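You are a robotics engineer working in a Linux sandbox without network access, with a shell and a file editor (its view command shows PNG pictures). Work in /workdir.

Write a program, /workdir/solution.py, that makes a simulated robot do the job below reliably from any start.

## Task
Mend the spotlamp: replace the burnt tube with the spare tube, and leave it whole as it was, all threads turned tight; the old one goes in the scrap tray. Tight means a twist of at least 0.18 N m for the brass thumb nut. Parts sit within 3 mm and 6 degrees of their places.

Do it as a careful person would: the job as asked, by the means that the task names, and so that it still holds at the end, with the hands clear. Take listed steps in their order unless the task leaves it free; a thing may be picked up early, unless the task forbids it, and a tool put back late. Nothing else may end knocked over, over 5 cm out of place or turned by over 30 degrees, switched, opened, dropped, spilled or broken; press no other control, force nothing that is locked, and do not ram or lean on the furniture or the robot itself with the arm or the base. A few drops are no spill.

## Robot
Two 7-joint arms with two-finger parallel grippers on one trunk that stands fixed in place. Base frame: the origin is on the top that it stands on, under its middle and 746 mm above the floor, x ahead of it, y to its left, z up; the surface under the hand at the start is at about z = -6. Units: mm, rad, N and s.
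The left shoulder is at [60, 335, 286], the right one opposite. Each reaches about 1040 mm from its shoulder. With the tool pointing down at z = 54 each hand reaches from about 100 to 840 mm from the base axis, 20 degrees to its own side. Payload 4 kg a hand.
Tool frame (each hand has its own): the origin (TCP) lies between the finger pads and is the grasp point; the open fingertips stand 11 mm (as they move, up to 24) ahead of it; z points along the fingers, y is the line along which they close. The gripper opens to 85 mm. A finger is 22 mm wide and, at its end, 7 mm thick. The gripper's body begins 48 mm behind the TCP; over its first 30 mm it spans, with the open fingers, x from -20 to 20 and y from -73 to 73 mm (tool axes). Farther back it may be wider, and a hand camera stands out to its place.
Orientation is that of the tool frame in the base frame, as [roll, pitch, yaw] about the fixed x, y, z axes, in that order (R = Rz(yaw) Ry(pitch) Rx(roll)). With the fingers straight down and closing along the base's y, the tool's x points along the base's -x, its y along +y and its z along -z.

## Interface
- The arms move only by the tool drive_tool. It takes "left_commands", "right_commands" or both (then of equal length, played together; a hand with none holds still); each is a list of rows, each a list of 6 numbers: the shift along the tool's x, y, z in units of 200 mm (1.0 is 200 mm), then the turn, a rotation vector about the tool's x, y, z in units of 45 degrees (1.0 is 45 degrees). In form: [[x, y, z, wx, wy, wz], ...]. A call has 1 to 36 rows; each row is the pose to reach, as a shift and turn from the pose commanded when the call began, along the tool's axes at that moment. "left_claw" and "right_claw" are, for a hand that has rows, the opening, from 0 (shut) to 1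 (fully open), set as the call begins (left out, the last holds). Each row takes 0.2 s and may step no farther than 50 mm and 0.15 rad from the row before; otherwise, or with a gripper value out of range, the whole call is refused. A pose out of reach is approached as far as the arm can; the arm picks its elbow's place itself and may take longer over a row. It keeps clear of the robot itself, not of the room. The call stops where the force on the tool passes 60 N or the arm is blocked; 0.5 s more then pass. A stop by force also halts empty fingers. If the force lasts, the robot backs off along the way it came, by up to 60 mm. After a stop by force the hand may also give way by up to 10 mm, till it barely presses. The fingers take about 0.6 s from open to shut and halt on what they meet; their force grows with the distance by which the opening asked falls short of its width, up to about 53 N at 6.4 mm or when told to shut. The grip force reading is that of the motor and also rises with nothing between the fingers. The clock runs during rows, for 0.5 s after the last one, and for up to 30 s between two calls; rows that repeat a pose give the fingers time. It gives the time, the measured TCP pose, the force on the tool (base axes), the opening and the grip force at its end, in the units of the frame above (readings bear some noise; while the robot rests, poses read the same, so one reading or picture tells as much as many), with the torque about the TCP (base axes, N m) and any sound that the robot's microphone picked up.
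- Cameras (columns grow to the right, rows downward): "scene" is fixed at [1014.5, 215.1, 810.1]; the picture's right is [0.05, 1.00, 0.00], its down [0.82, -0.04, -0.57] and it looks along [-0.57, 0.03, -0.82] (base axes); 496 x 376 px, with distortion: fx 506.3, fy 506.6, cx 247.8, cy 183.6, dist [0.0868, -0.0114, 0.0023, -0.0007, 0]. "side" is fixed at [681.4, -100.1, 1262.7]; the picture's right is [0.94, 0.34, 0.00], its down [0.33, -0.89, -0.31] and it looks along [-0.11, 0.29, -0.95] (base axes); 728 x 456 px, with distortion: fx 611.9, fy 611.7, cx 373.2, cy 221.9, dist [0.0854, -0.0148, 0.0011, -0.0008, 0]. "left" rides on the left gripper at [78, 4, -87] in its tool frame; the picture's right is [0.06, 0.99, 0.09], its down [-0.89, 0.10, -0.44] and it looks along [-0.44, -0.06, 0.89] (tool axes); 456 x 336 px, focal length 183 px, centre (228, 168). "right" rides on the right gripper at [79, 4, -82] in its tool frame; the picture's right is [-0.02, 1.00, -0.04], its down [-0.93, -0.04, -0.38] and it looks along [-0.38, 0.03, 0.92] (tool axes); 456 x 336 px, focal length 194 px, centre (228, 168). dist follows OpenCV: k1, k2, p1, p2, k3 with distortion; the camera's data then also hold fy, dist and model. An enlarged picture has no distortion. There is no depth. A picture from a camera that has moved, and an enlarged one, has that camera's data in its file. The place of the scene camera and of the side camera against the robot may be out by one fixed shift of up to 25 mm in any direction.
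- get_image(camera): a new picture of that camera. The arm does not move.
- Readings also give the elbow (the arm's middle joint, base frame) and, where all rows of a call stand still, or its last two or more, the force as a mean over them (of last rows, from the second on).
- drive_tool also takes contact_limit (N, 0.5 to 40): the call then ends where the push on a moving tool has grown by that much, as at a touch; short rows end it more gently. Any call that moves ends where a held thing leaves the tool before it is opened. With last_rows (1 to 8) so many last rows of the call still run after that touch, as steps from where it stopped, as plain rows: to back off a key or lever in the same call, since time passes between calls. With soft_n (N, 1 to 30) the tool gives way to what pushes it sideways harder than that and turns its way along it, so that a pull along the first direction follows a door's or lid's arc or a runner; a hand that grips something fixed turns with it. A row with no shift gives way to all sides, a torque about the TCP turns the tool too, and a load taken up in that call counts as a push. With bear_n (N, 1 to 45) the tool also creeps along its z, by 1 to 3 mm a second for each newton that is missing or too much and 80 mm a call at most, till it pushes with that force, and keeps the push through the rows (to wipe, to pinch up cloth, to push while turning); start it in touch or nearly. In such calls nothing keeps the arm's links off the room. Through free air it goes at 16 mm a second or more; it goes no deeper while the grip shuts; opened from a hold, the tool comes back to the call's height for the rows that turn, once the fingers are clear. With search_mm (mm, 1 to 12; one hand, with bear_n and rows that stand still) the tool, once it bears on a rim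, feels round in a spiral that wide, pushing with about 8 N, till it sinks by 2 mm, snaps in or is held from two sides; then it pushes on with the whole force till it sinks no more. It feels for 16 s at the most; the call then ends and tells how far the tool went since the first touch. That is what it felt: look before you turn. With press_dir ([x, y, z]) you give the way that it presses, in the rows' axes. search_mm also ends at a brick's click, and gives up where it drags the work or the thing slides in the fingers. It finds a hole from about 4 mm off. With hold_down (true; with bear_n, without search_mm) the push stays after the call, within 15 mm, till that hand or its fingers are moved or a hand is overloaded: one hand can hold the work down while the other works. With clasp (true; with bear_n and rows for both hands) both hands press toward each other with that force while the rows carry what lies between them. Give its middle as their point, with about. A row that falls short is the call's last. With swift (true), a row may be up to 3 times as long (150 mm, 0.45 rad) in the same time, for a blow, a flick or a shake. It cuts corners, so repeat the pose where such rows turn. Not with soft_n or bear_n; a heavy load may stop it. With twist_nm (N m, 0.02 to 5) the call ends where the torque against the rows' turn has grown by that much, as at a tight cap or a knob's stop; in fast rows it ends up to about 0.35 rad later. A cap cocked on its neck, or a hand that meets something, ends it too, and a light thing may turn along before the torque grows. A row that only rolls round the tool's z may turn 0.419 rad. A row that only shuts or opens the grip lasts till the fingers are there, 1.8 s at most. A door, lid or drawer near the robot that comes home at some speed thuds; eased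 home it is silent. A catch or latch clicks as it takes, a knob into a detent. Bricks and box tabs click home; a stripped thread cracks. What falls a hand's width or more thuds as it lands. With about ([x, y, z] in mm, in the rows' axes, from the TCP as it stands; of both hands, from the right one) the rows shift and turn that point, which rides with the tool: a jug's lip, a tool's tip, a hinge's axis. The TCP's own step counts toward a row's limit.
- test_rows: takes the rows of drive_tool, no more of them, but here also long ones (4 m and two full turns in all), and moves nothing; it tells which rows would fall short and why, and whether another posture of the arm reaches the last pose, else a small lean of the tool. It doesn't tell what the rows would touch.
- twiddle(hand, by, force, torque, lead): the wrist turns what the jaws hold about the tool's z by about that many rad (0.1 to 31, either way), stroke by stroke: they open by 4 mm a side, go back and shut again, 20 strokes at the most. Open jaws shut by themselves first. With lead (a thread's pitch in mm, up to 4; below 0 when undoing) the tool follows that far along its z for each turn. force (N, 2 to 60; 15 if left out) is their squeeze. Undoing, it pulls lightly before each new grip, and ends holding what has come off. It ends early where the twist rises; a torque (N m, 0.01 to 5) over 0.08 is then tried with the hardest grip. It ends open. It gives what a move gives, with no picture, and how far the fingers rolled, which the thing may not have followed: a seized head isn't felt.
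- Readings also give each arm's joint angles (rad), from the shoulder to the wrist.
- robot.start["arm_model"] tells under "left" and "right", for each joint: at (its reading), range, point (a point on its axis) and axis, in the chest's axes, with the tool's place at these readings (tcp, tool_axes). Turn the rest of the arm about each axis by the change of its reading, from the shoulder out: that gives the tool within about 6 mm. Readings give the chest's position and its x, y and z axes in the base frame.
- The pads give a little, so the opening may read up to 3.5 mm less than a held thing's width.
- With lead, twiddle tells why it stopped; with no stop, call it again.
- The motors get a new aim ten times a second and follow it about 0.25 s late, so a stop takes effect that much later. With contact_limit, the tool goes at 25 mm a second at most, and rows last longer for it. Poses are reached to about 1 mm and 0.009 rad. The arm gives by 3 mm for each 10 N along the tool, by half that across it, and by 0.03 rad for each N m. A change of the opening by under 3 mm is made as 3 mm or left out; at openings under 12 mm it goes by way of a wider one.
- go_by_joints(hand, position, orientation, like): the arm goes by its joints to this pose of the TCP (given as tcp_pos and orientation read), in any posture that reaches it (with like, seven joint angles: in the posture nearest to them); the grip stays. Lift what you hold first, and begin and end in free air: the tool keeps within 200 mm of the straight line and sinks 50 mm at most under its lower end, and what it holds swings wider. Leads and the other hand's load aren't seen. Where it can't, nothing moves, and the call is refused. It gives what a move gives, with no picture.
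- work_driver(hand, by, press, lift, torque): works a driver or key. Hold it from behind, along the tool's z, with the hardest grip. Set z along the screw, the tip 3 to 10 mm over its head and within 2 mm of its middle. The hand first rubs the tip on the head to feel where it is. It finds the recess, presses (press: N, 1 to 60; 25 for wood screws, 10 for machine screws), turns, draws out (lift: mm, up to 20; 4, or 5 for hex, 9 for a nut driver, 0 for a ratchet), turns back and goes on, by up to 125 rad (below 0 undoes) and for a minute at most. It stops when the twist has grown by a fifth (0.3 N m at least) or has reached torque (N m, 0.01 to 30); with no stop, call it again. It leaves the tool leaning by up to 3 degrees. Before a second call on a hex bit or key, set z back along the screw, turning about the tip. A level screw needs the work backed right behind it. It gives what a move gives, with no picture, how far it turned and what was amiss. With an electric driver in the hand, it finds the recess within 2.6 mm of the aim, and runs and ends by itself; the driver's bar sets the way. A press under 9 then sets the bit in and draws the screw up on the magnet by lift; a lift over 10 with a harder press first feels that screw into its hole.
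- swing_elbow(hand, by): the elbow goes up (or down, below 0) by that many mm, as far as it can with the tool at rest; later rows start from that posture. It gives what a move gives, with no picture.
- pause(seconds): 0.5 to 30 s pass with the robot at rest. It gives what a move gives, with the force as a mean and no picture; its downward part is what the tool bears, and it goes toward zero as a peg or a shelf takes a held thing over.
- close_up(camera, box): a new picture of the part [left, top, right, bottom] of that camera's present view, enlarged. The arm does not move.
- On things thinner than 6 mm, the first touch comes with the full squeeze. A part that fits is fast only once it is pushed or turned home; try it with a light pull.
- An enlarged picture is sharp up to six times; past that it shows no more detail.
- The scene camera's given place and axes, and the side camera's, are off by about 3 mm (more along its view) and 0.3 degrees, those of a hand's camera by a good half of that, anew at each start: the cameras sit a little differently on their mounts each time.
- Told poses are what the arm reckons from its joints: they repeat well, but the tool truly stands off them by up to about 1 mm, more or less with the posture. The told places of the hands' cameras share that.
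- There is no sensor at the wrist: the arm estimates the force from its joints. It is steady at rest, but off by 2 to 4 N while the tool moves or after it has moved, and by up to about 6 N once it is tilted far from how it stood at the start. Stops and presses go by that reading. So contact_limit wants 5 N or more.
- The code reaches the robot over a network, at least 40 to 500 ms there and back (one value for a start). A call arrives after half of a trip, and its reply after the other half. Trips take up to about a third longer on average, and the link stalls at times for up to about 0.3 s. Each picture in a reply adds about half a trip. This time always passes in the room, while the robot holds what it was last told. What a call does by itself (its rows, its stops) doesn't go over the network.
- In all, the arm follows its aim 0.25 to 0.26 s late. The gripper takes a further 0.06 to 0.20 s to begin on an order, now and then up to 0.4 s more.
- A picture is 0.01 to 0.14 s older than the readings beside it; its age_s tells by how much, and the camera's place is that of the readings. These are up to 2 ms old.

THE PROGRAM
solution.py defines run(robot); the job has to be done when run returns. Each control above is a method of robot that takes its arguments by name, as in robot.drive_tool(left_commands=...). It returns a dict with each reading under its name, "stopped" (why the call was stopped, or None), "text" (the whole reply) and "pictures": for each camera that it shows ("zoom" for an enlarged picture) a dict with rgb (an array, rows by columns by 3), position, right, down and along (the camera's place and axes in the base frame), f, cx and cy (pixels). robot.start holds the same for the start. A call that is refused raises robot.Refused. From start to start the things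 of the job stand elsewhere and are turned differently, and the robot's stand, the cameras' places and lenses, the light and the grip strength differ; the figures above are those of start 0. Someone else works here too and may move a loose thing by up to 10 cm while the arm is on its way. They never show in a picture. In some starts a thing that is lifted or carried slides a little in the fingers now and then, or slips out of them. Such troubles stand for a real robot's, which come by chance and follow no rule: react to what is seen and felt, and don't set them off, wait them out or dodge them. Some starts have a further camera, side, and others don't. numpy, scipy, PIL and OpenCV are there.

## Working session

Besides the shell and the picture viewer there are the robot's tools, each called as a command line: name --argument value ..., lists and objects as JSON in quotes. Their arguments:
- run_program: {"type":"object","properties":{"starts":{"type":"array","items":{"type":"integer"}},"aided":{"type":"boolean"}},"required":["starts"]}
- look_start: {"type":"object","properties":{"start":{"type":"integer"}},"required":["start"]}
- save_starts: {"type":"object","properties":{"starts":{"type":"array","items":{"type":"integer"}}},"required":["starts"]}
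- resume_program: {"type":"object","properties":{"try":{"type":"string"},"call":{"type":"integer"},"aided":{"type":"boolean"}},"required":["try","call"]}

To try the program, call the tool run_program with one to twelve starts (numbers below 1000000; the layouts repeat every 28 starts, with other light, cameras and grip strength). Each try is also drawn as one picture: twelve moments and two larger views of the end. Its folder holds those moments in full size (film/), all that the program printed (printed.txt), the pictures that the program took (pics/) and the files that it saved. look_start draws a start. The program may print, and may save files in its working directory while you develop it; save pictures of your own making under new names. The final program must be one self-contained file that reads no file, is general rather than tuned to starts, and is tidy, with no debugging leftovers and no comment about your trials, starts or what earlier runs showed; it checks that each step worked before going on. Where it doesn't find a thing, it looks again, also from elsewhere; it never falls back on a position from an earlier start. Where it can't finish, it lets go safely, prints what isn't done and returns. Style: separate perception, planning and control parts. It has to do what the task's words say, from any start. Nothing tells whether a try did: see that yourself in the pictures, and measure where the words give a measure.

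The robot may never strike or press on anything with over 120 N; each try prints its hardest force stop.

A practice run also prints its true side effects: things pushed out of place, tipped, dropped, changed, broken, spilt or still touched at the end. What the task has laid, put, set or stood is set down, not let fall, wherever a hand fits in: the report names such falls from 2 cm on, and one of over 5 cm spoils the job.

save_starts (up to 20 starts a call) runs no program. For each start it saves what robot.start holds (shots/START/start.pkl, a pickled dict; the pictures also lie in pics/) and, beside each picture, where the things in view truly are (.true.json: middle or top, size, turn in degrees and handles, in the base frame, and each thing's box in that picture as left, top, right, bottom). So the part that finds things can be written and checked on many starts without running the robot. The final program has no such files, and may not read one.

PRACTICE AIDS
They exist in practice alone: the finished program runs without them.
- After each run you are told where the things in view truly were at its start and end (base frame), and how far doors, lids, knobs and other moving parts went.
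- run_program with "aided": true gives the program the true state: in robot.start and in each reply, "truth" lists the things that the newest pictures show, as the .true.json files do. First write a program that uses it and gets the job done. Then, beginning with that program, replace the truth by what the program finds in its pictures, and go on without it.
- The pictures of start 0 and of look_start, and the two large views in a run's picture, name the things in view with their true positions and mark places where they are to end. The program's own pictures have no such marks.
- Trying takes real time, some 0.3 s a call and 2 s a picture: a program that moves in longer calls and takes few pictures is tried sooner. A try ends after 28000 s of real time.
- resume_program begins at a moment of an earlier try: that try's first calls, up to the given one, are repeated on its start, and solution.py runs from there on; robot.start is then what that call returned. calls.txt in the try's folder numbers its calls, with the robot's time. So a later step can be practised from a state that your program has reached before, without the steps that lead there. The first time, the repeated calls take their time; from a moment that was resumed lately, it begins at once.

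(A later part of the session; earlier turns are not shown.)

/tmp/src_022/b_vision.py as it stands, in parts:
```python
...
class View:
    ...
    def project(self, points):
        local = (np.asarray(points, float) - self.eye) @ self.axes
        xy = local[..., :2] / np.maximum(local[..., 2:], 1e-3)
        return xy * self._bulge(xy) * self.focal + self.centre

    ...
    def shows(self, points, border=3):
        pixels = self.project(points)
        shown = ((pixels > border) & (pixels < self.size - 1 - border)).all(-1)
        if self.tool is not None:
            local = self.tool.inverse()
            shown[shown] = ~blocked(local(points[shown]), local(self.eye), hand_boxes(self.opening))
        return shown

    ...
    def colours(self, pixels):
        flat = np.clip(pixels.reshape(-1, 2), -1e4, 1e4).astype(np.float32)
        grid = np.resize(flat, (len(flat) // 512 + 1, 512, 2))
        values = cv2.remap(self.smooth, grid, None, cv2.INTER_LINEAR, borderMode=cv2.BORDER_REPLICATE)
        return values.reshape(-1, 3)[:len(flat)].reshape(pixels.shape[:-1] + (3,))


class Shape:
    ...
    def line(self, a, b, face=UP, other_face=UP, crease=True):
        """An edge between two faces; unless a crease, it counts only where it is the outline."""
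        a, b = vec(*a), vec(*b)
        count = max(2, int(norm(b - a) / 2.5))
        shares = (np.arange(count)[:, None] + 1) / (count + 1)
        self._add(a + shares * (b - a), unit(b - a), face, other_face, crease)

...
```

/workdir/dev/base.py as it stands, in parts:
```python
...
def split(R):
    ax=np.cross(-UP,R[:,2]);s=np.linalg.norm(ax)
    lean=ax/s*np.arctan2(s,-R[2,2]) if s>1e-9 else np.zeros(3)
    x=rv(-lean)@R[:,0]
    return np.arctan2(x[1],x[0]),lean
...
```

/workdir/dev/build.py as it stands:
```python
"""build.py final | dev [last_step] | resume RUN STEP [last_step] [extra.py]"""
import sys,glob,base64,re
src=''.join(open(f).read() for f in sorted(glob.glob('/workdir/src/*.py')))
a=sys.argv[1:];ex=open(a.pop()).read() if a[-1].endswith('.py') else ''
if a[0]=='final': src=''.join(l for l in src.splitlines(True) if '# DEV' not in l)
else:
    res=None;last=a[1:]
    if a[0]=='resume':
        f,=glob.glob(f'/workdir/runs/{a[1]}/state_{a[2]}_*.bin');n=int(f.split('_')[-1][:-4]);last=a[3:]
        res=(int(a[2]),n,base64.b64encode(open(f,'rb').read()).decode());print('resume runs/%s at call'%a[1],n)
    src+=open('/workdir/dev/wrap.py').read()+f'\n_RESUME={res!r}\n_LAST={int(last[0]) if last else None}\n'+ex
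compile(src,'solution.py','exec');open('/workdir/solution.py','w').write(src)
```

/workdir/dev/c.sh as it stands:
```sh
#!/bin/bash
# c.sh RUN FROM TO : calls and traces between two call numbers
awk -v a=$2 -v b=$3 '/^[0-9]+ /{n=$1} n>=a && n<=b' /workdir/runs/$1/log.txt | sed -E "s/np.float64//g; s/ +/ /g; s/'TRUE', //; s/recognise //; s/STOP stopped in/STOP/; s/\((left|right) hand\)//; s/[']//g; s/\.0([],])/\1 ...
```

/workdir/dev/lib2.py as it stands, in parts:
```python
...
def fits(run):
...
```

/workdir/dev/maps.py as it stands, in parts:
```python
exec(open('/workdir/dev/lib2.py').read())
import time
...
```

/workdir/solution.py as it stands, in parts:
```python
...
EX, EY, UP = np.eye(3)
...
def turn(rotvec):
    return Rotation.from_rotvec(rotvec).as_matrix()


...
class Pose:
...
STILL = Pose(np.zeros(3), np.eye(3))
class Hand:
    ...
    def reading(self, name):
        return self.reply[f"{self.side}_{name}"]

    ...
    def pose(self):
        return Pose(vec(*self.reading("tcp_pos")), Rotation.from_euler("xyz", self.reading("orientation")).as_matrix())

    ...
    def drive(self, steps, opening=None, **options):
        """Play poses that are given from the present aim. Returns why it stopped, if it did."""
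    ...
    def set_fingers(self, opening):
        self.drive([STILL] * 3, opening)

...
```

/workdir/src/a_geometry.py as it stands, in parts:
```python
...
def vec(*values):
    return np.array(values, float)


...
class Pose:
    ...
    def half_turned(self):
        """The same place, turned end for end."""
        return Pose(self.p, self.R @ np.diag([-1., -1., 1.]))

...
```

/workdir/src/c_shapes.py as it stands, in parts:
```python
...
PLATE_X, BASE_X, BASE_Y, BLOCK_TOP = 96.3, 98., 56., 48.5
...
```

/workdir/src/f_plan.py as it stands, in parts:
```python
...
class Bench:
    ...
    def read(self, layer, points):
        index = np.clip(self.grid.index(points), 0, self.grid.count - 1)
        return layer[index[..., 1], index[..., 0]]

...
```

View /workdir/view/a.png

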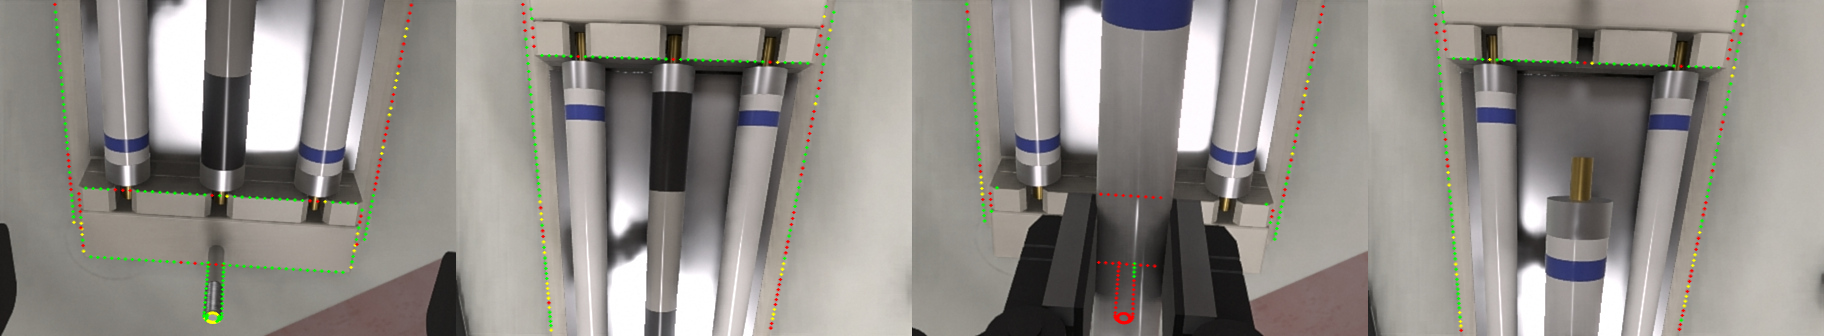

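```bash
cd /workdir && sed -n '1,/^class View/p' src/b_vision.py | head -40; sed -n '/^class Shape/,/^class Matches/p' src/b_vision.py | head -75; cat > /tmp/o.py <<'E'
import sys; sys.argv=['x']
exec(open('/workdir/dev/lib2.py').read())
ims=[]
for run in ('023_start8','023_start1','023_start19'):
    F,P,get,_=fits(run)
    i=[k for k,f in enumerate(F) if f[2]=='HOUSING'][0]
    kind,g,f,s,V=get(i)
    xs=np.arange(100,40,-.125);ys=np.arange(60,-20,-.125)
    pts=np.stack([*np.meshgrid(xs,ys,indexing='ij'),np.full((len(xs),len(ys)),BLOCK_TOP)],-1)
    im=np.ascontiguousarray(V[1].colours(V[1].project(f(pts*s))).astype(np.uint8))
    if not V[1].shows(f(vec(70,0,48)[None]*s))[0]: im=np.ascontiguousarray(V[0].colours(V[0].project(f.half_turned()(pts*s))).astype(np.uint8))
    for x in range(50,100,10): cv2.line(im,(0,(100-x)*8),(12,(100-x)*8),(255,0,0));cv2.putText(im,str(x),(14,(100-x)*8+4),0,.4,(255,0,0))
    for y in range(-10,60,10): cv2.line(im,((60-y)*8,0),((60-y)*8,12),(255,0,0));cv2.putText(im,str(y),((60-y)*8-8,26),0,.4,(255,0,0))
    ims.append(im)
cv2.imwrite('view/a.png',np.hstack(ims)[:,:,::-1])
E
python3 /tmp/o.py
```

```text
# ======================================================================================
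# Perception: cameras and the fitting of edge models
# ======================================================================================

def blocked(points, eye, boxes):
    """Which points an axis-aligned box hides from the eye."""
    hidden = np.zeros(len(points), bool)
    way = eye - points
    way = np.where(np.abs(way) < 1e-6, 1e-6, way)
    for low, high in boxes:
        a, b = (low - points) / way, (high - points) / way
        enter, leave = np.minimum(a, b).max(1), np.maximum(a, b).min(1)
        hidden |= (enter < leave) & (leave > 0) & (enter < 1)
    return hidden


def hand_boxes(opening):
    """Fingers, links and body of the gripper in the tool frame, a little oversize outward."""
    half, tip = opening / 2, tip_ahead(opening)
    boxes = [(vec(-40, -45, -150), vec(24, 45, -47))]
    for inner, outer, width, front, back in ((half - 0.4, half + 10, 13, tip + 2, -30),
                                             (half, half + 19, 11, tip - 3, -30),
                                             (half, half + 30, 19, tip - 28, -40),
                                             (min(half, 8), half + 48, 22, tip - 42, -90)):
        boxes.append((vec(-width, inner, back), vec(width, outer, front)))
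        boxes.append((vec(-width, -outer, back), vec(width, -inner, front)))
    return boxes


class View:
class Shape:
    """The edges of a part in its own frame, at nominal size."""

    def __init__(self):
        self.edges, self.rods, self.solids = [], [], []

    def _add(self, points, tangents, face, other_face, crease):
        rows = np.broadcast_arrays(points, tangents, face, other_face, float(crease))
        self.edges.append(np.stack(rows, 1))

    def line(self, a, b, face=UP, other_face=UP, crease=True):
        """An edge between two faces; unless a crease, it counts only where it is the outline."""
        a, b = vec(*a), vec(*b)
        count = max(2, int(norm(b - a) / 2.5))
        shares = (np.arange(count)[:, None] + 1) / (count + 1)
        self._add(a + shares * (b - a), unit(b - a), face, other_face, crease)

    def walls(self, low, high, inward=False, foot=True, crease=False):
        """The edges of an upright box or, inward, of a window."""
        corners = [(low[0], low[1]), (high[0], low[1]), (high[0], high[1]), (low[0], high[1])]
        for a, b, out in zip(corners, corners[1:] + corners[:1], (-EY, EX, EY, -EX)):
            out = -out if inward else out
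            self.line((*a, high[2]), (*b, high[2]), UP, out, crease)
            if foot:
                self.line((*a, low[2]), (*b, low[2]), -UP, out, False)

    def ring(self, centre, radius, axis=UP, count=24, face=None, other_face=None, crease=True):
        """A round edge; a face given as +1 or -1 is the wall that looks outward or inward."""
        angles = np.arange(count)[:, None] * 2 * np.pi / count
        out = np.cos(angles) * EY + np.sin(angles) * np.cross(axis, EY)
        faces = [axis if f is None else out * f if np.isscalar(f) else f for f in (face, other_face)]
        self._add(vec(*centre) + radius * out, np.cross(axis, out), *faces, crease)

    def rod(self, a, b, radius, count):
        self.rods.append((np.linspace(a, b, count), unit(vec(*b) - vec(*a)), radius))

    def solid(self, a, b):
        self.solids.append((np.minimum(a, b) + 0.2, np.maximum(a, b) - 0.2))

    @property
    def radius(self):
        return norm(np.concatenate(self.edges)[:, 0, :2], axis=1).max()

    def outline(self, eye):
        """Points on the edges that show from the eye, their tangents and their edges' numbers."""
        points, tangents, face, other, crease = np.concatenate(self.edges).transpose(1, 0, 2)
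        numbers = np.repeat(np.arange(len(self.edges)), [len(edge) for edge in self.edges])
        sight = unit(eye - points)
        one, two = (sight * face).sum(1), (sight * other).sum(1)
        shown = np.where(crease[:, 0] > 0, np.maximum(one, two) > 0.3, one * two < 0)
        found = [(points[shown], tangents[shown], numbers[shown])]
        for number, (core, along, radius) in enumerate(self.rods, len(self.edges)):
            aside = radius * unit(np.cross(along, eye - core))
            for edge in (core + aside, core - aside):
                found.append((edge, np.broadcast_to(along, core.shape), np.full(len(core), number)))
        points, tangents, numbers = (np.concatenate(column) for column in zip(*found))
        free = ~blocked(points, eye, self.solids)
        return points[free], tangents[free], numbers[free]


@dataclass
class Matches:
```

View /workdir/view/a.png

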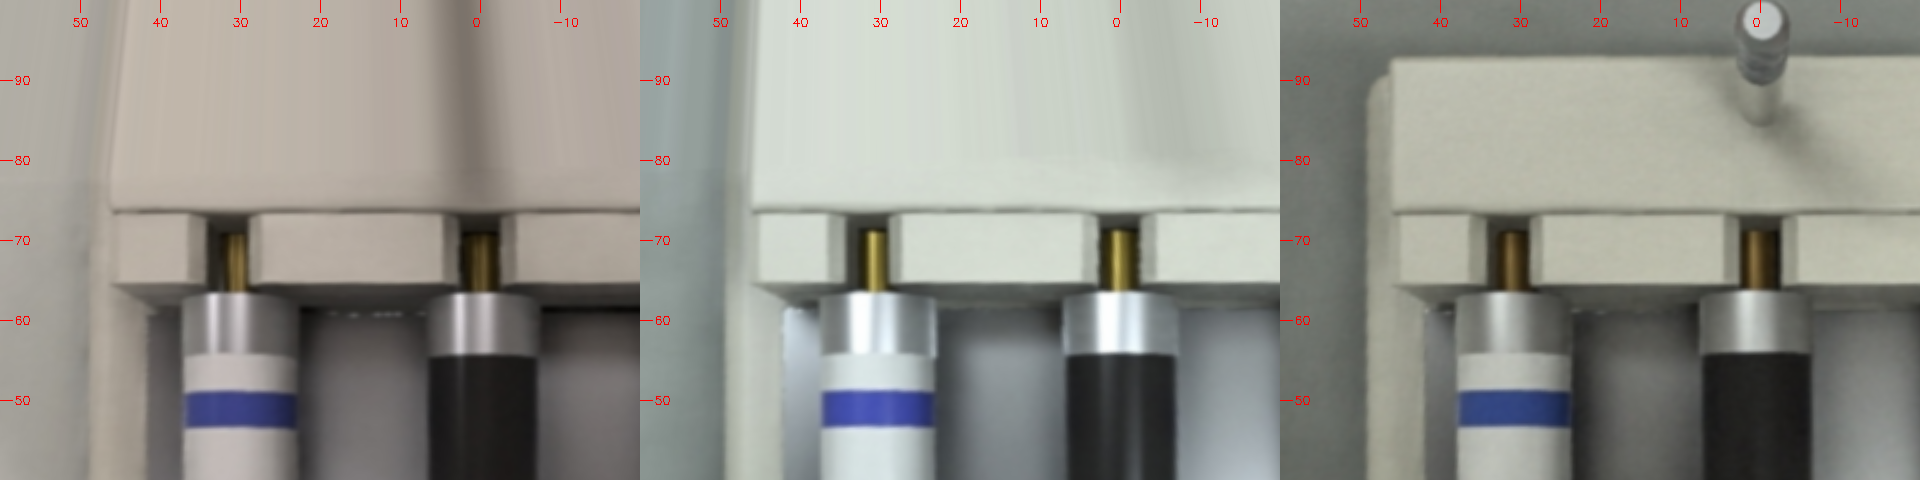

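```bash
cd /workdir && cat > /tmp/x.py <<'E'

def run(robot):
    hand = Hand(robot, "left")
    def say(tag, look=True):
        hand.drive([STILL] * 3)
        T = robot.get_image(camera="scene").get("truth", []) if look else []
        print(tag, "z %.1f h %.1f" % (hand.pose.p[2], np.degrees(hand.heading)), "Fz", hand.reading("wrist_force")[2], "Tz", hand.reading("wrist_torque")[2],
              [(t["name"][:4], t["yaw"]) for t in T if t["name"] in ("lamp housing", "brass thumb nut")])
    def creep(by, **k):
        return hand.drive([Pose(np.zeros(3), turn(UP * a)) for a in np.linspace(0, by, int(abs(by) / 0.02) + 2)[1:]], **k)
    say("open")
    hand.set_fingers(0); say("shut", False)
    for _ in range(3):
        creep(0.08); say("free")
    hand.set_fingers(34); say("open", False)
    hand.drive([Pose(-2 * UP, np.eye(3))] * 2)
    hand.set_fingers(0); say("shut", False)
    hand.drive([Pose(k * UP, np.eye(3)) for k in (2, 4.5, 4.5)]); say("pressed")
    for _ in range(4):
        creep(0.08); say("press")
    hand.set_fingers(34); say("open", False)
    hand.drive([Pose(-4.5 * UP, np.eye(3))] * 2)
    hand.set_fingers(0)
    hand.drive([Pose(k * UP, np.eye(3)) for k in (2, 4.5, 4.5)]); say("pressed")
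    print(creep(0.4, twist_nm=0.25)); say("stop")
E
python3 dev/build.py final && cat /tmp/x.py >> solution.py
```

```text
(no output)
```

resume_program --try "runs/023_start22" --call 329 --aided true

```text
start 22: the program ran to its end; ended at 967 s after 44 calls; force stops 0; side effects: uv nut1 is still touched; picture: runs/024_start22/film.png
truly, at the start (base frame, mm): lamp housing middle [661.0, 153.0, 34.0], turned 31.0 degrees; tube middle [677.0, 125.0, 33.0], turned 31.0 degrees; spare tube middle [812.0, 272.0, 1.0], turned -141.0 degrees; tube middle [645.0, 179.0, 33.0], turned 31.0 degrees; tube retainer middle [661.0, 153.0, 47.0], turned 31.0 degrees; filter screen middle [661.0, 153.0, 64.0], turned 31.0 degrees; safety grille middle [661.0, 153.0, 72.0], turned 31.0 degrees; brass thumb nut middle [587.0, 108.0, 72.0], turned 155.0 degrees; brass thumb nut middle [735.0, 197.0, 70.0], turned 31.0 degrees; burnt tube middle [661.0, 152.0, 33.0], turned 31.0 degrees; scrap top [748.0, 419.0, -3.0], turned -174.0 degrees; spotlamp leaflet middle [435.0, 431.0, 129.0], turned 42.0 degrees; ointment mill leaflet middle [245.0, 575.0, 129.0], turned -138.0 degrees
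truly, at the end (base frame, mm): lamp housing middle [650.0, 185.0, 34.0], turned 10.0 degrees; tube middle [655.0, 154.0, 33.0], turned 10.0 degrees; spare tube middle [649.0, 185.0, 33.0], turned -169.0 degrees; tube middle [644.0, 216.0, 33.0], turned 10.0 degrees; tube retainer middle [649.0, 186.0, 47.0], turned 10.0 degrees; filter screen middle [650.0, 185.0, 64.0], turned 10.0 degrees; safety grille middle [649.0, 185.0, 72.0], turned 10.0 degrees; brass thumb nut middle [522.0, 29.0, 1.0], turned -30.0 degrees; brass thumb nut middle [735.0, 201.0, 70.0], turned 2.0 degrees; burnt tube middle [749.0, 418.0, 4.0], turned -84.0 degrees; scrap top [749.0, 419.0, -3.0], turned -174.0 degrees; tube rest middle [913.0, 285.0, 3.0], turned 25.0 degrees; scrap tray middle [749.0, 419.0, 7.0], turned -174.0 degrees; spotlamp leaflet middle [435.0, 431.0, 129.0], turned 42.0 degrees
open z 91.2 h -122.1 Fz -1.1 Tz 0.01 [('lamp', 32.0), ('bras', -30.0), ('bras', 34.0)]
shut z 91.3 h -122.0 Fz -0.4 Tz 0.04 []
free z 91.4 h -126.3 Fz 0.3 Tz 0.29 [('lamp', 30.0), ('bras', -30.0), ('bras', 29.0)]
free z 91.3 h -130.7 Fz 1.4 Tz 0.17 [('lamp', 27.0), ('bras', -30.0), ('bras', 25.0)]
free z 91.3 h -135.4 Fz -0.4 Tz 0.23 [('lamp', 24.0), ('bras', -30.0), ('bras', 20.0)]
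open z 91.3 h -135.9 Fz -0.1 Tz 0.04 []
shut z 93.3 h -135.8 Fz -0.4 Tz 0.08 []
pressed z 93.3 h -135.7 Fz 5.0 Tz 0.08 [('lamp', 24.0), ('bras', -30.0), ('bras', 20.0)]
press z 93.4 h -139.8 Fz 4.6 Tz 0.05 [('lamp', 22.0), ('bras', -30.0), ('bras', 16.0)]
press z 93.4 h -144.4 Fz 4.0 Tz 0.26 [('lamp', 18.0), ('bras', -30.0), ('bras', 12.0)]
press z 93.0 h -149.2 Fz 4.3 Tz 0.08 [('lamp', 15.0), ('bras', -30.0), ('bras', 7.0)]
press z 93.0 h -153.9 Fz 4.8 Tz 0.22 [('lamp', 11.0), ('bras', -30.0), ('bras', 3.0)]
open z 93.0 h -153.8 Fz 0.6 Tz 0.0 []
pressed z 93.1 h -153.7 Fz 5.3 Tz 0.16 [('lamp', 11.0), ('bras', -30.0), ('bras', 3.0)]
stopped in row 3 (left hand): the torque grew by the amount asked; the commanded pose is now the measured one
stop z 93.1 h -154.8 Fz 1.2 Tz 0.17 [('lamp', 10.0), ('bras', -30.0), ('bras', 2.0)]
```

```bash
cd /workdir && cat > /tmp/x.py <<'E'

def run(robot):
    hand = Hand(robot, "left")
    def say(tag, look=True):
        T = robot.get_image(camera="scene").get("truth", []) if look else []
        print(tag, "z %.1f h %.1f" % (hand.pose.p[2], np.degrees(hand.heading)), "Fz", hand.reading("wrist_force")[2], "Tz", hand.reading("wrist_torque")[2], "g", hand.reading("grasp_force"),
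              [t["yaw"] for t in T if t["name"] in ("lamp housing", "brass thumb nut") and t["centre"][2] > 20], (hand.reply["stopped"] or "")[:50])
    def creep(by, **k):
        return hand.drive([Pose(np.zeros(3), turn(UP * a)) for a in np.linspace(0, by, int(abs(by) / 0.02) + 2)[1:]], **k)
    hand.drive([Pose(-2 * UP, np.eye(3))] * 2)
    hand.set_fingers(0); say("shut")
    for n in (12, 20, 30):
        hand.drive([STILL] * 8, bear_n=n); say("bear %d" % n, False)
        for _ in range(5):
            creep(0.08, bear_n=n); say("  turn")
    print([robot.pause(seconds=0.5)["left_wrist_torque"][2] for _ in range(6)])
    hand.set_fingers(34); say("open")
    out = []
    for _ in range(14):
        creep(0.04); out.append(hand.reading("wrist_torque")[2])
    print(out)
    print([robot.pause(seconds=0.5)["left_wrist_torque"][2] for _ in range(6)])
E
python3 dev/build.py final && cat /tmp/x.py >> solution.py
```

```text
(no output)
```

resume_program --try "runs/023_start22" --call 329 --aided true

```text
start 22: the program ran to its end; ended at 990 s after 65 calls; force stops 0; side effects: om leaflet is still touched; picture: runs/025_start22/film.png
truly, at the start (base frame, mm): lamp housing middle [661.0, 153.0, 34.0], turned 31.0 degrees; tube middle [677.0, 125.0, 33.0], turned 31.0 degrees; spare tube middle [812.0, 272.0, 1.0], turned -141.0 degrees; tube middle [645.0, 179.0, 33.0], turned 31.0 degrees; tube retainer middle [661.0, 153.0, 47.0], turned 31.0 degrees; filter screen middle [661.0, 153.0, 64.0], turned 31.0 degrees; safety grille middle [661.0, 153.0, 72.0], turned 31.0 degrees; brass thumb nut middle [587.0, 108.0, 72.0], turned 155.0 degrees; brass thumb nut middle [735.0, 197.0, 70.0], turned 31.0 degrees; burnt tube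 middle [661.0, 152.0, 33.0], turned 31.0 degrees; scrap top [748.0, 419.0, -3.0], turned -174.0 degrees; spotlamp leaflet middle [435.0, 431.0, 129.0], turned 42.0 degrees; ointment mill leaflet middle [245.0, 575.0, 129.0], turned -138.0 degrees
truly, at the end (base frame, mm): lamp housing middle [660.0, 169.0, 34.0], turned 21.0 degrees; tube middle [671.0, 139.0, 33.0], turned 21.0 degrees; spare tube middle [659.0, 169.0, 33.0], turned -159.0 degrees; tube middle [648.0, 198.0, 33.0], turned 21.0 degrees; tube retainer middle [659.0, 170.0, 47.0], turned 21.0 degrees; filter screen middle [660.0, 169.0, 64.0], turned 21.0 degrees; safety grille middle [659.0, 169.0, 72.0], turned 21.0 degrees; brass thumb nut middle [522.0, 29.0, 1.0], turned -30.0 degrees; brass thumb nut middle [740.0, 201.0, 70.0], turned -3.0 degrees; burnt tube middle [749.0, 418.0, 4.0], turned -84.0 degrees; scrap top [749.0, 419.0, -3.0], turned -174.0 degrees; tube rest middle [913.0, 285.0, 3.0], turned 25.0 degrees; scrap tray middle [749.0, 419.0, 7.0], turned -174.0 degrees; spotlamp leaflet middle [434.0, 434.0, 129.0], turned 42.0 degrees
shut z 93.3 h -122.0 Fz 0.1 Tz 0.06 g 71.8 [32.0, 34.0] 
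bear 12 z 93.3 h -122.1 Fz 10.7 Tz 0.04 g 72.3 [] 
  turn z 93.4 h -125.8 Fz 12.9 Tz 0.28 g 71.9 [31.0, 30.0] 
  turn z 93.2 h -130.6 Fz 11.4 Tz 0.3 g 71.7 [29.0, 25.0] 
  turn z 93.2 h -135.0 Fz 13.1 Tz 0.3 g 71.7 [29.0, 21.0] 
  turn z 93.1 h -139.4 Fz 11.7 Tz 0.41 g 72.1 [28.0, 17.0] 
  turn z 93.0 h -143.9 Fz 11.4 Tz 0.42 g 71.9 [26.0, 13.0] 
bear 20 z 93.0 h -144.3 Fz 18.6 Tz 0.22 g 71.9 [] 
  turn z 92.8 h -148.3 Fz 20.4 Tz 0.55 g 72.0 [24.0, 9.0] 
  turn z 92.4 h -153.3 Fz 19.7 Tz 0.48 g 71.7 [24.0, 8.0] 
  turn z 92.1 h -158.2 Fz 19.7 Tz 0.41 g 71.6 [24.0, 8.0] 
  turn z 91.6 h -162.6 Fz 19.8 Tz 0.17 g 72.1 [24.0, 7.0] 
  turn z 91.0 h -167.7 Fz 19.5 Tz 0.0 g 71.6 [24.0, 7.0] 
bear 30 z 90.9 h -167.9 Fz 30.1 Tz -0.09 g 72.4 [] 
  turn z 90.1 h -171.9 Fz 30.4 Tz 0.28 g 71.3 [24.0, 8.0] 
  turn z 89.6 h -176.0 Fz 28.1 Tz 0.46 g 71.6 [23.0, 6.0] 
  turn z 89.1 h 179.6 Fz 29.7 Tz 0.63 g 71.4 [22.0, 3.0] 
  turn z 88.6 h 175.2 Fz 29.7 Tz 0.66 g 71.2 [21.0, 0.0] 
  turn z 87.9 h 170.6 Fz 30.3 Tz 0.56 g 71.8 [21.0, -2.0] 
[0.34, 0.29, 0.13, 0.26, 0.16, 0.22]
open z 86.8 h 170.0 Fz -0.1 Tz 0.07 g 0.0 [21.0, -3.0] 
[0.36, 0.4, 0.41, 0.46, 0.44, 0.44, 0.37, 0.26, 0.21, 0.18, 0.05, 0.05, 0.0, -0.02]
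[-0.02, -0.01, -0.01, 0.01, -0.01, -0.01]
```

```bash
cd /workdir && ls runs/025_start22/film runs/025_start22/pics | head -40 | tr '\n' ' '; python3 - <<'E'
import cv2,glob,numpy as np
f=sorted(glob.glob('/workdir/runs/025_start22/pics/*scene.png'))
ims=[cv2.imread(f[i]) for i in (0,5,10,-1)]
cv2.imwrite('/workdir/view/a.png',np.vstack([np.hstack(ims[:2]),np.hstack(ims[2:])]))
E
grep -E "^[0-9]+ (drive|twidd|go_by)" runs/023_start22/log.txt | awk '{for(i=1;i<=NF;i++) if($i=="j1") printf "%s:%s ", $1, $(i+1)}' | tr ' ' '\n' | awk 'NR<8 || NR%8==0' | tr '\n' ' '
```

```text
runs/025_start22/film: 00_899s.png 01_932s.png 02_933s.png 03_936s.png 04_942s.png 05_944s.png 06_947s.png 07_948s.png 08_954s.png 09_957s.png 10_959s.png 11_990s.png  runs/025_start22/pics: 363_left.json 363_left.png 366_scene.json 366_scene.png 369_scene.json 369_scene.png 371_scene.json 371_scene.png 373_scene.json 373_scene.png 375_scene.json 375_scene.png 377_scene.json 377_scene.png 380_scene.json 380_scene.png 382_scene.json 382_scene.png 384_scene.json 384_scene.png 386_scene.json 386_scene.png 388_scene.json 388_scene.png 391_scene.json 1:1.4 2:-0.7 3:2.0 4:0.2 5:-0.0 8:-0.0 10:-0.4 12:-0.4 30:-0.4 59:-0.1 71:0.1 82:-0.1 94:0.3 105:-0.1 119:0.0 131:0.1 145:0.1 157:-0.0 170:-0.0 182:0.1 201:0.2 213:0.1 229:0.1 241:0.1 257:0.1 265:0.1 283:0.0 293:0.1 309:0.0 319:0.0 327:-0.1 335:-0.1 351:-0.0 363:0.0 373:-0.3 
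```

View /workdir/view/a.png

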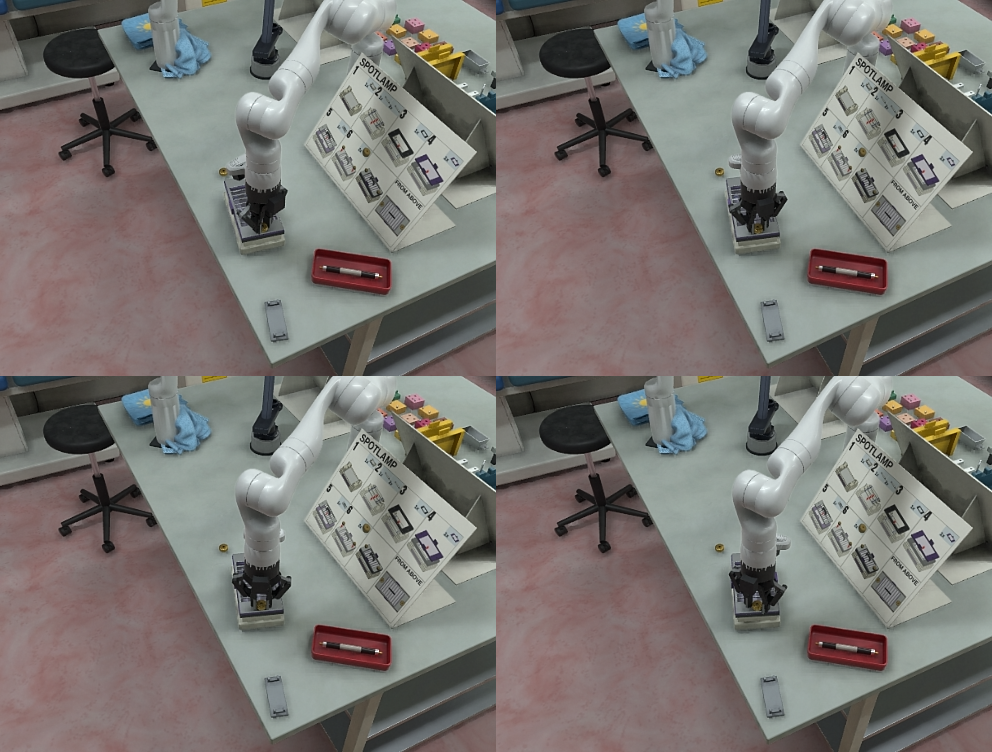

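```bash
cd /workdir && for s in 1 3 6 10 19 22 26 27 8 24; do n=$(grep -m1 '== step 3' runs/023_start$s/log.txt | awk '{print $NF}'); echo -n "$s: "; W=400 dev/c.sh 023_start$s 1 $n | grep -E 'twidd|twist_|== step 2' | sed -E 's/.*twidd.*STOP (TORQUE|it has).*rolled: ([-0-9.]+).*/\1\2/; s/.*twidd.*rolled: ([-0-9.]+).*/\2/; s/.*twist_.*STOP.*/[X]/; s/.*twist_.*/[r]/; s/== step.*/|/' | tr '\n' ' '; echo -n " UP: ";  W=400 dev/c.sh 023_start$s $n 9999 | grep -E 'twidd|== step 12' | sed -E 's/.*twidd.*STOP (T)ORQUE.*rolled: ([-0-9.]+).*/\1\2/; s/.*twidd.*rolled: ([-0-9.]+).*/\1/; s/== step.*/|/' | tr '\n' ' '; echo; done | sed -E 's/(\.[0-9])[0-9]+/\1/g; s/it has/off/g; s/TORQUE/T/g'; n=$(grep -B3 -m1 'has left the' runs/023_start1/log.txt | grep -oE '^[0-9]+' | tail -1); W=170 dev/c.sh 023_start1 $((n-2)) $((n+10))
```

```text
1:  UP: 14.9 13.4 T3.4 T0.1 T0.0 | 14.9 14.1 T2.4 0.3 T0.0 0.2 
3:  UP: 14.9 13.6 14.9 T2.2 T0.0 0.2 | 14.9 13.6 12.5 T5.2 T0.0 0.2 
6:  UP: 14.9 13.0 T10.9 T0.0 0.2 | 14.9 13.4 T10.5 0.3 T0 0.2 
10:  UP: 14.9 14.9 T12.8 T0.1 0.2 | | 14.9 12.9 12.5 T2.4 T0.0 0.2 
19:  UP: 14.9 12.9 T8.3 T0.1 T0.0 | 14.9 13.2 T7.8 T0.1 T0.0 
22:  UP: 14.9 13.2 T2.4 0.3 0.3 0.3 T0.0 0.2 | 14.9 13.6 T2.3 T0.0 0.2 
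26:  UP: 14.9 13.2 T14.4 T0.0 T0 | 14.9 13.4 12.5 T1.7 T0.0 T0 
27:  UP: 14.9 13.2 T5.1 T0.1 T0.0 | 14.9 13.7 T4.2 T0.1 T0 
8:  UP: 
24:  UP: 14.9 13.7 T6.3 T0.0 0.2 | 14.9 13.7 T6.5 T0.1 T0.0 
147 drive l 8 {contac: 6.5} t 575.0 [507.1 347.6 68] h43.9 [-0. -0.] F [-0.7 0.6 2.5] Tz 0.31 w 22.1 g 0.0 j -0.38 j1 0.3 
 * short -0.220 [0.37 0.07] False
148 drive l 3 {left_c: 0.0} t 576.7 [506.7 347.6 69.2] h43.9 [-0. -0.] F [-0.7 0.8 4.8] Tz 0.2 w 8.4 g 95.6 j -0.382 j1 0.3 
149 drive l 8 {contac: 10} t 578.1 [507 348.1 90.7] h43.9 [-0. -0.] F [0 -0.6 -0.2] Tz -0.12 w 0.0 g 73.6 j -0.401 j1 0.3 STOP row 5 : the held thing left the tool 
 * SETBACK the tube retainer has left the fingers
150 drive l 3 {left_c: 0.09} t 579.6 [506.9 348.1 90.3] h43.9 [-0. -0.] F [0.2 -0.4 -0.2] Tz -0.11 w 8.1 g 0.1 j -0.401 j1 0.3 
151 drive l 6 t 581.5 [506.6 348.3 121] h43.9 [-0. -0.] F [-0.9 0.2 -2.4] Tz -0.13 w 8.1 g 0.1 j -0.429 j1 0.3 
152 drive l 6 {left_c: 1.0} t 583.3 [444.1 362.4 144.6] h43.9 [-0. -0.] F [0.7 -0.5 0.4] Tz -0.03 w 85.1 g 0.0 j -0.415 j1 0.3 
 * #23 RETAINER [473.62 382.14 42.75] yaw 43.9 tilt 0.2 d [-0.41 -0.28 0.08] sup 0.99 col 0.97 ([473 382 48] 44 0 43.0)
155 drive l 6 {left_c: 0.26} t 585.8 [506.6 347.4 99.9] h43.9 [0.1 0.1] F [0.2 -0.1 1.5] Tz 0.04 w 22.7 g 0.1 j -0.421 j1 0.3 
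 * #24 RETAINER [473.61 382.21 42.69] yaw 43.9 tilt 0.2 d [ 0.04 0.06 -0.06] sup 0.98 col 0.93 ([473 382 48] 44 0 43.0)
158 drive l 8 {contac: 6.5} t 588.6 [506.9 348.3 67.4] h43.9 [-0. 0.1] F [-0.1 1.2 3.7] Tz 0.28 w 22.7 g 0.2 j -0.391 j1 0.2 
 * short -0.755 [0.03 0.82] False
159 drive l 2 t 589.7 [507.2 347.1 68.9] h43.9 [ 0.1 -0.4] F [-1.3 1.2 2.6] Tz 0.11 w 22.7 g 0.2 j -0.394 j1 0.3 sed: -e expression #1, char 97: invalid reference \2 on 's' command's RHS
sed: -e expression #1, char 97: invalid reference \2 on 's' command's RHS
sed: -e expression #1, char 97: invalid reference \2 on 's' command's RHS
sed: -e expression #1, char 97: invalid reference \2 on 's' command's RHS
sed: -e expression #1, char 97: invalid reference \2 on 's' command's RHS
sed: -e expression #1, char 97: invalid reference \2 on 's' command's RHS
sed: -e expression #1, char 97: invalid reference \2 on 's' command's RHS
sed: -e expression #1, char 97: invalid reference \2 on 's' command's RHS
sed: -e expression #1, char 97: invalid reference \2 on 's' command's RHS
sed: -e expression #1, char 97: invalid reference \2 on 's' command's RHS
```

```bash
cd /workdir && for s in 26 27; do n=$(grep -B3 -m1 'has left the' runs/023_start$s/log.txt | grep -oE '^[0-9]+' | tail -1); W=200 dev/c.sh 023_start$s $((n-1)) $((n+6)); done;  n=$(grep -B3 -m1 'met something' runs/023_start27/log.txt | grep -oE '^[0-9]+' | tail -1); W=170 dev/c.sh 023_start27 $((n-6)) $((n+20))
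```

```text
153 drive l 3 {left_c: 0.0} t 659.5 [558.9 285.7 72.2] h58.8 [ 0.2 -0. ] F [0.7 -0.6 2.9] Tz -0.06 w 8.8 g 80.9 j -0.995 j1 0.1 
154 drive l 9 {contac: 10} t 661.9 [559 286.4 113] h58.8 [ 0.2 -0.1] F [0.1 -1.5 0.3] Tz -0.15 w 0.0 g 64.4 j -1.004 j1 0.1 STOP row 9 : the held thing left the tool 
 * SETBACK the tube retainer has left the fingers
155 drive l 3 {left_c: 0.09} t 663.4 [558.9 286.2 112.9] h58.8 [ 0.2 -0.1] F [0.1 -1.5 0.2] Tz -0.14 w 8.0 g 0.0 j -1.004 j1 0.1 
156 drive l 5 t 665.1 [558.6 285.9 142.9] h58.8 [ 0.2 -0.1] F [-0.7 -0.6 -0.3] Tz -0.18 w 8.0 g 0.1 j -1.012 j1 0.1 
157 drive l 4 {left_c: 1.0} t 666.6 [577.1 229.2 149.5] h59.4 [ 0.1 -0. ] F [0 -0.3 -0.4] Tz -0.12 w 85.2 g 0.0 j -1.127 j1 0.1 
 * #22 RETAINER [602.05 259.94 46.94] yaw 59.2 tilt 0.1 d [-1.02 -0.01 -0.16] sup 1.00 col 0.97 ([602 260 53] 59 0 47.0)
160 drive l 6 {left_c: 0.27} t 669.2 [558.6 286.2 104.2] h58.9 [-0.2 -0.1] F [0.7 -0.2 -0.1] Tz -0.07 w 22.8 g 0.2 j -0.993 j1 0.1 
 * #23 RETAINER [601.51 259.84 47.12] yaw 59.2 tilt 0.1 d [-0.36 0.41 0.18] sup 0.99 col 0.97 ([602 260 53] 59 0 47.0)
110 drive l 3 {left_c: 0.0} t 477.3 [503.7 176.6 93.7] h2.0 [ 0. -0.6] F [0.2 0 -0.3] Tz 0.02 w 7.2 g 80.6 j -0.138 j1 0.2 
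111 drive l 5 {contac: 10} t 479.1 [503.9 176.5 114.6] h1.9 [ 0. -0.6] F [0.9 0.1 -0.6] Tz -0.02 w 0.0 g 64.3 j -0.154 j1 0.2 STOP row 5 : the held thing left the tool 
 * SETBACK the safety grille has left the fingers
112 drive l 3 {left_c: 0.09} t 480.7 [503.9 176.5 114.5] h1.9 [ 0. -0.6] F [0.9 0.2 -0.6] Tz -0.02 w 7.9 g 0.0 j -0.154 j1 0.2 
113 drive l 5 t 482.4 [503.2 176.9 144.8] h1.9 [ 0. -0.6] F [0.1 0.3 0.1] Tz -0.21 w 7.9 g 0.0 j -0.173 j1 0.2 
114 drive l 3 {left_c: 1.0} t 484.1 [464.4 173.3 151.4] h1.9 [ 0.1 -0.3] F [1 -0.1 0.2] Tz -0.09 w 85.2 g 0.0 j -0.216 j1 0.2 
 * #15 GRILLE [503.71 176.24 58.73] yaw 2.1 tilt 0.3 d [-0.33 -0.42 0.36] sup 0.97 col 0.92 ([504 177 74] 2 0 60.0)
117 drive l 4 {left_c: 0.25} t 486.3 [503.3 176.8 126] h2.4 [-0.3 -0.1] F [-1.4 0.1 -0.5] Tz -0.14 w 20.4 g 0.0 j -0.164 j1 0.2 
 * #16 GRILLE [503.72 176.19 58.78] yaw 2.1 tilt 0.3 d [ 0. -0.06 0.04] sup 0.96 col 0.90 ([504 177 74] 2 0 60.0)
198 drive l 5 {left_c: 0.27} t 616.6 [818.9 192.1 54] h-74.3 [ -5.9 -12.6] F [1.3 -1.2 0.1] Tz -0.1 w 23.3 g 0.0 j 1.173 j1 -0.0 
199 drive l 2 t 617.7 [818.4 190.9 52.8] h-74.3 [ -5.9 -12.6] F [0.9 -0.9 0.5] Tz -0.05 w 23.3 g 0.0 j 1.173 j1 -0.0 
 * #32 SPARE [833.43 176.08 -0.28] yaw 106.4 tilt 0.0 d [-0.02 -0.11 -0.19] sup 0.92 col 0.79 ([833 177 1] -74 0 -6.0)
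202 drive l 8 {contac: 6.5} t 620.6 [826.6 187.5 26] h-74.2 [ -5.9 -12.9] F [-0.4 0.9 3.2] Tz -0.1 w 23.3 g 0.1 j 1.168 j1 -0.0 
 * short 3.609 [ 1. -0.5] False
 * SETBACK the fingers met something on their way to the spare tube
203 drive l 3 {left_c: 0.37} t 622.0 [825.3 187.3 22.4] h-74.5 [ -6.1 -12.7] F [0 0.3 -0.4] Tz -0.08 w 31.2 g 0.1 j 1.176 j1 -0.0 
204 drive l 5 t 623.7 [818.8 190.6 51.3] h-74.5 [ -6.1 -12.7] F [1 0.3 -0.5] Tz -0.23 w 31.2 g 0.1 j 1.178 j1 -0.0 
== step 7 fit_spare [] call 204
205 drive l 5 {left_c: 1.0} t 625.6 [806 217.7 85] h-73.4 [-2.1 -9.4] F [-0.2 0 0.5] Tz -0.11 w 85.2 g 0.1 j 1.152 j1 -0.0 
 * #33 SPARE [833.47 176.05 -0.48] yaw 106.5 tilt 0.1 d [-0.06 -0.14 -0.38] sup 0.94 col 0.79 ([833 177 1] -74 0 -6.0)
208 drive l 5 {left_c: 0.27} t 627.9 [819.3 190.8 52.5] h-74.5 [ -5.7 -12.7] F [0 0.3 -0.2] Tz -0.01 w 23.5 g 0.1 j 1.182 j1 -0.0 
 * #34 SPARE [833.59 176.22 -0.27] yaw 106.5 tilt 0.1 d [ 0.13 -0.17 0.21] sup 0.94 col 0.79 ([833 177 1] -74 0 -6.0)
211 drive l 8 {contac: 6.5} t 630.8 [826 188 22.1] h-74.5 [ -5.7 -12.7] F [-0.1 0.6 1.2] Tz -0.15 w 23.5 g 0.5 j 1.18 j1 -0.0 
 * short 0.391 [0.25 0.05] False
212 drive l 3 {left_c: 0.13} t 632.5 [825.9 188 22] h-74.5 [ -5.7 -12.7] F [0.2 0.5 0.6] Tz -0.14 w 14.9 g 31.6 j 1.18 j1 -0.0 
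213 drive l 5 {contac: 10} t 634.1 [825.6 188.1 44.1] h-74.5 [ -5.7 -12.7] F [-1 -0.4 -0.6] Tz -0.14 w 14.9 g 32.1 j 1.176 j1 -0.0 
214 drive l 19 t 638.7 [471.1 174.6 157.3] h2.1 [-0.4 -0. ] F [-0.2 -0.6 -0.3] Tz -0.12 w 14.9 g 31.9 j -0.178 j1 0.2 
 * #35 HOUSING [504.17 176.34 -7.9 ] yaw 2.0 tilt 0.0 d [ 0.07 -0.06 -0.25] sup 0.74 col 0.97 ([504 177 35] 2 0 -6.0)
217 drive l 6 t 642.2 [490.5 175.8 113.2] h1.9 [ 0.6 -8.8] F [-0.3 -0.4 -1.3] Tz 0.0 w 14.9 g 32.0 j -0.197 j1 0.3 
 * #36 SPARE [503.69 175.63 90.52] yaw -178.1 tilt 10.4 d [0.36 0.4 0.1 ] sup 0.92 col 0.79 ([504 177 92] 2 11 83.0)
 * held [-0.33 0.38 -0.22] [-0.01 0.23 0.08]
 * #37 HOUSING [504.6 175.9 -7.96] yaw 2.0 tilt 0.0 d [ 0.42 -0.46 -0.31] sup 0.78 col 0.96 ([504 177 35] 2 0 -6.0)
222 drive l 11 t 646.3 [491.2 176.1 72.6] h1.9 [ 0.1 -8.7] F [-0.4 -0.8 -0.8] Tz -0.01 w 14.9 g 32.4 j -0.155 j1 0.2 
```

```bash
cd /workdir && cat > dev/nuts.py <<'E'
import re,sys,glob
for run in sys.argv[1:]:
  for f in sorted(glob.glob(f'/workdir/runs/{run}/log.txt')):
    o=[f.split('/')[-2][9:]+':']
    for l in open(f):
        if re.match('== step (1|2|11|12) ',l): o.append('|')
        elif ' twidd ' in l:
            r=re.search(r'rolled: ([-\d.]+)',l)
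            o.append(('T' if 'torque asked' in l else 'off' if 'come off' in l else 'S' if 'STOP' in l else '')+('%.1f'%float(r[1]) if r else '?'))
        elif 'twist_' in l: o.append('['+('X' if 'STOP' in l else '')+re.search(r'Tz (\S+)',l)[1]+']')
    print(*o)
E
python3 dev/nuts.py '023_*' | cut -d'|' -f1-3
```

```text
1: | -9.0 -13.4 off-12.6 | -9.0 -13.3 off-12.6 
10: | -9.0 -12.9 -12.6 off-9.4 | -9.0 -12.9 -12.6 off-9.4 
19: | -9.0 -12.6 T-6.5 [-0.07] [X-0.2] [-0.23] [-0.25] [-0.24] | -9.0 -12.9 T-6.3 [X-0.28] [-0.19] [-0.12] 
22: | -9.0 -12.7 off-12.6 | -9.0 -13.1 off-3.1 
24: | -9.0 -13.4 off-6.3 | -9.0 -13.4 off-6.5 
26: | -9.0 -13.1 off-9.4 | -9.0 -13.4 -12.4 T-6.5 [X-0.29] [-0.28] [0.0] 
27: | -9.0 -13.3 off-6.3 | -9.0 -13.6 off-9.4 
3: | -9.0 -13.3 -12.6 off-9.4 | -9.0 -13.6 -12.6 off-12.6 
6: | -9.0 -12.7 off-6.3 | -9.0 -12.9 -12.6 off-6.3 
8: | -9.0 -12.9 off-12.6 | -9.0 -13.4 -12.6 T-0.0 [-0.09] [-0.09] [-0.06]
```

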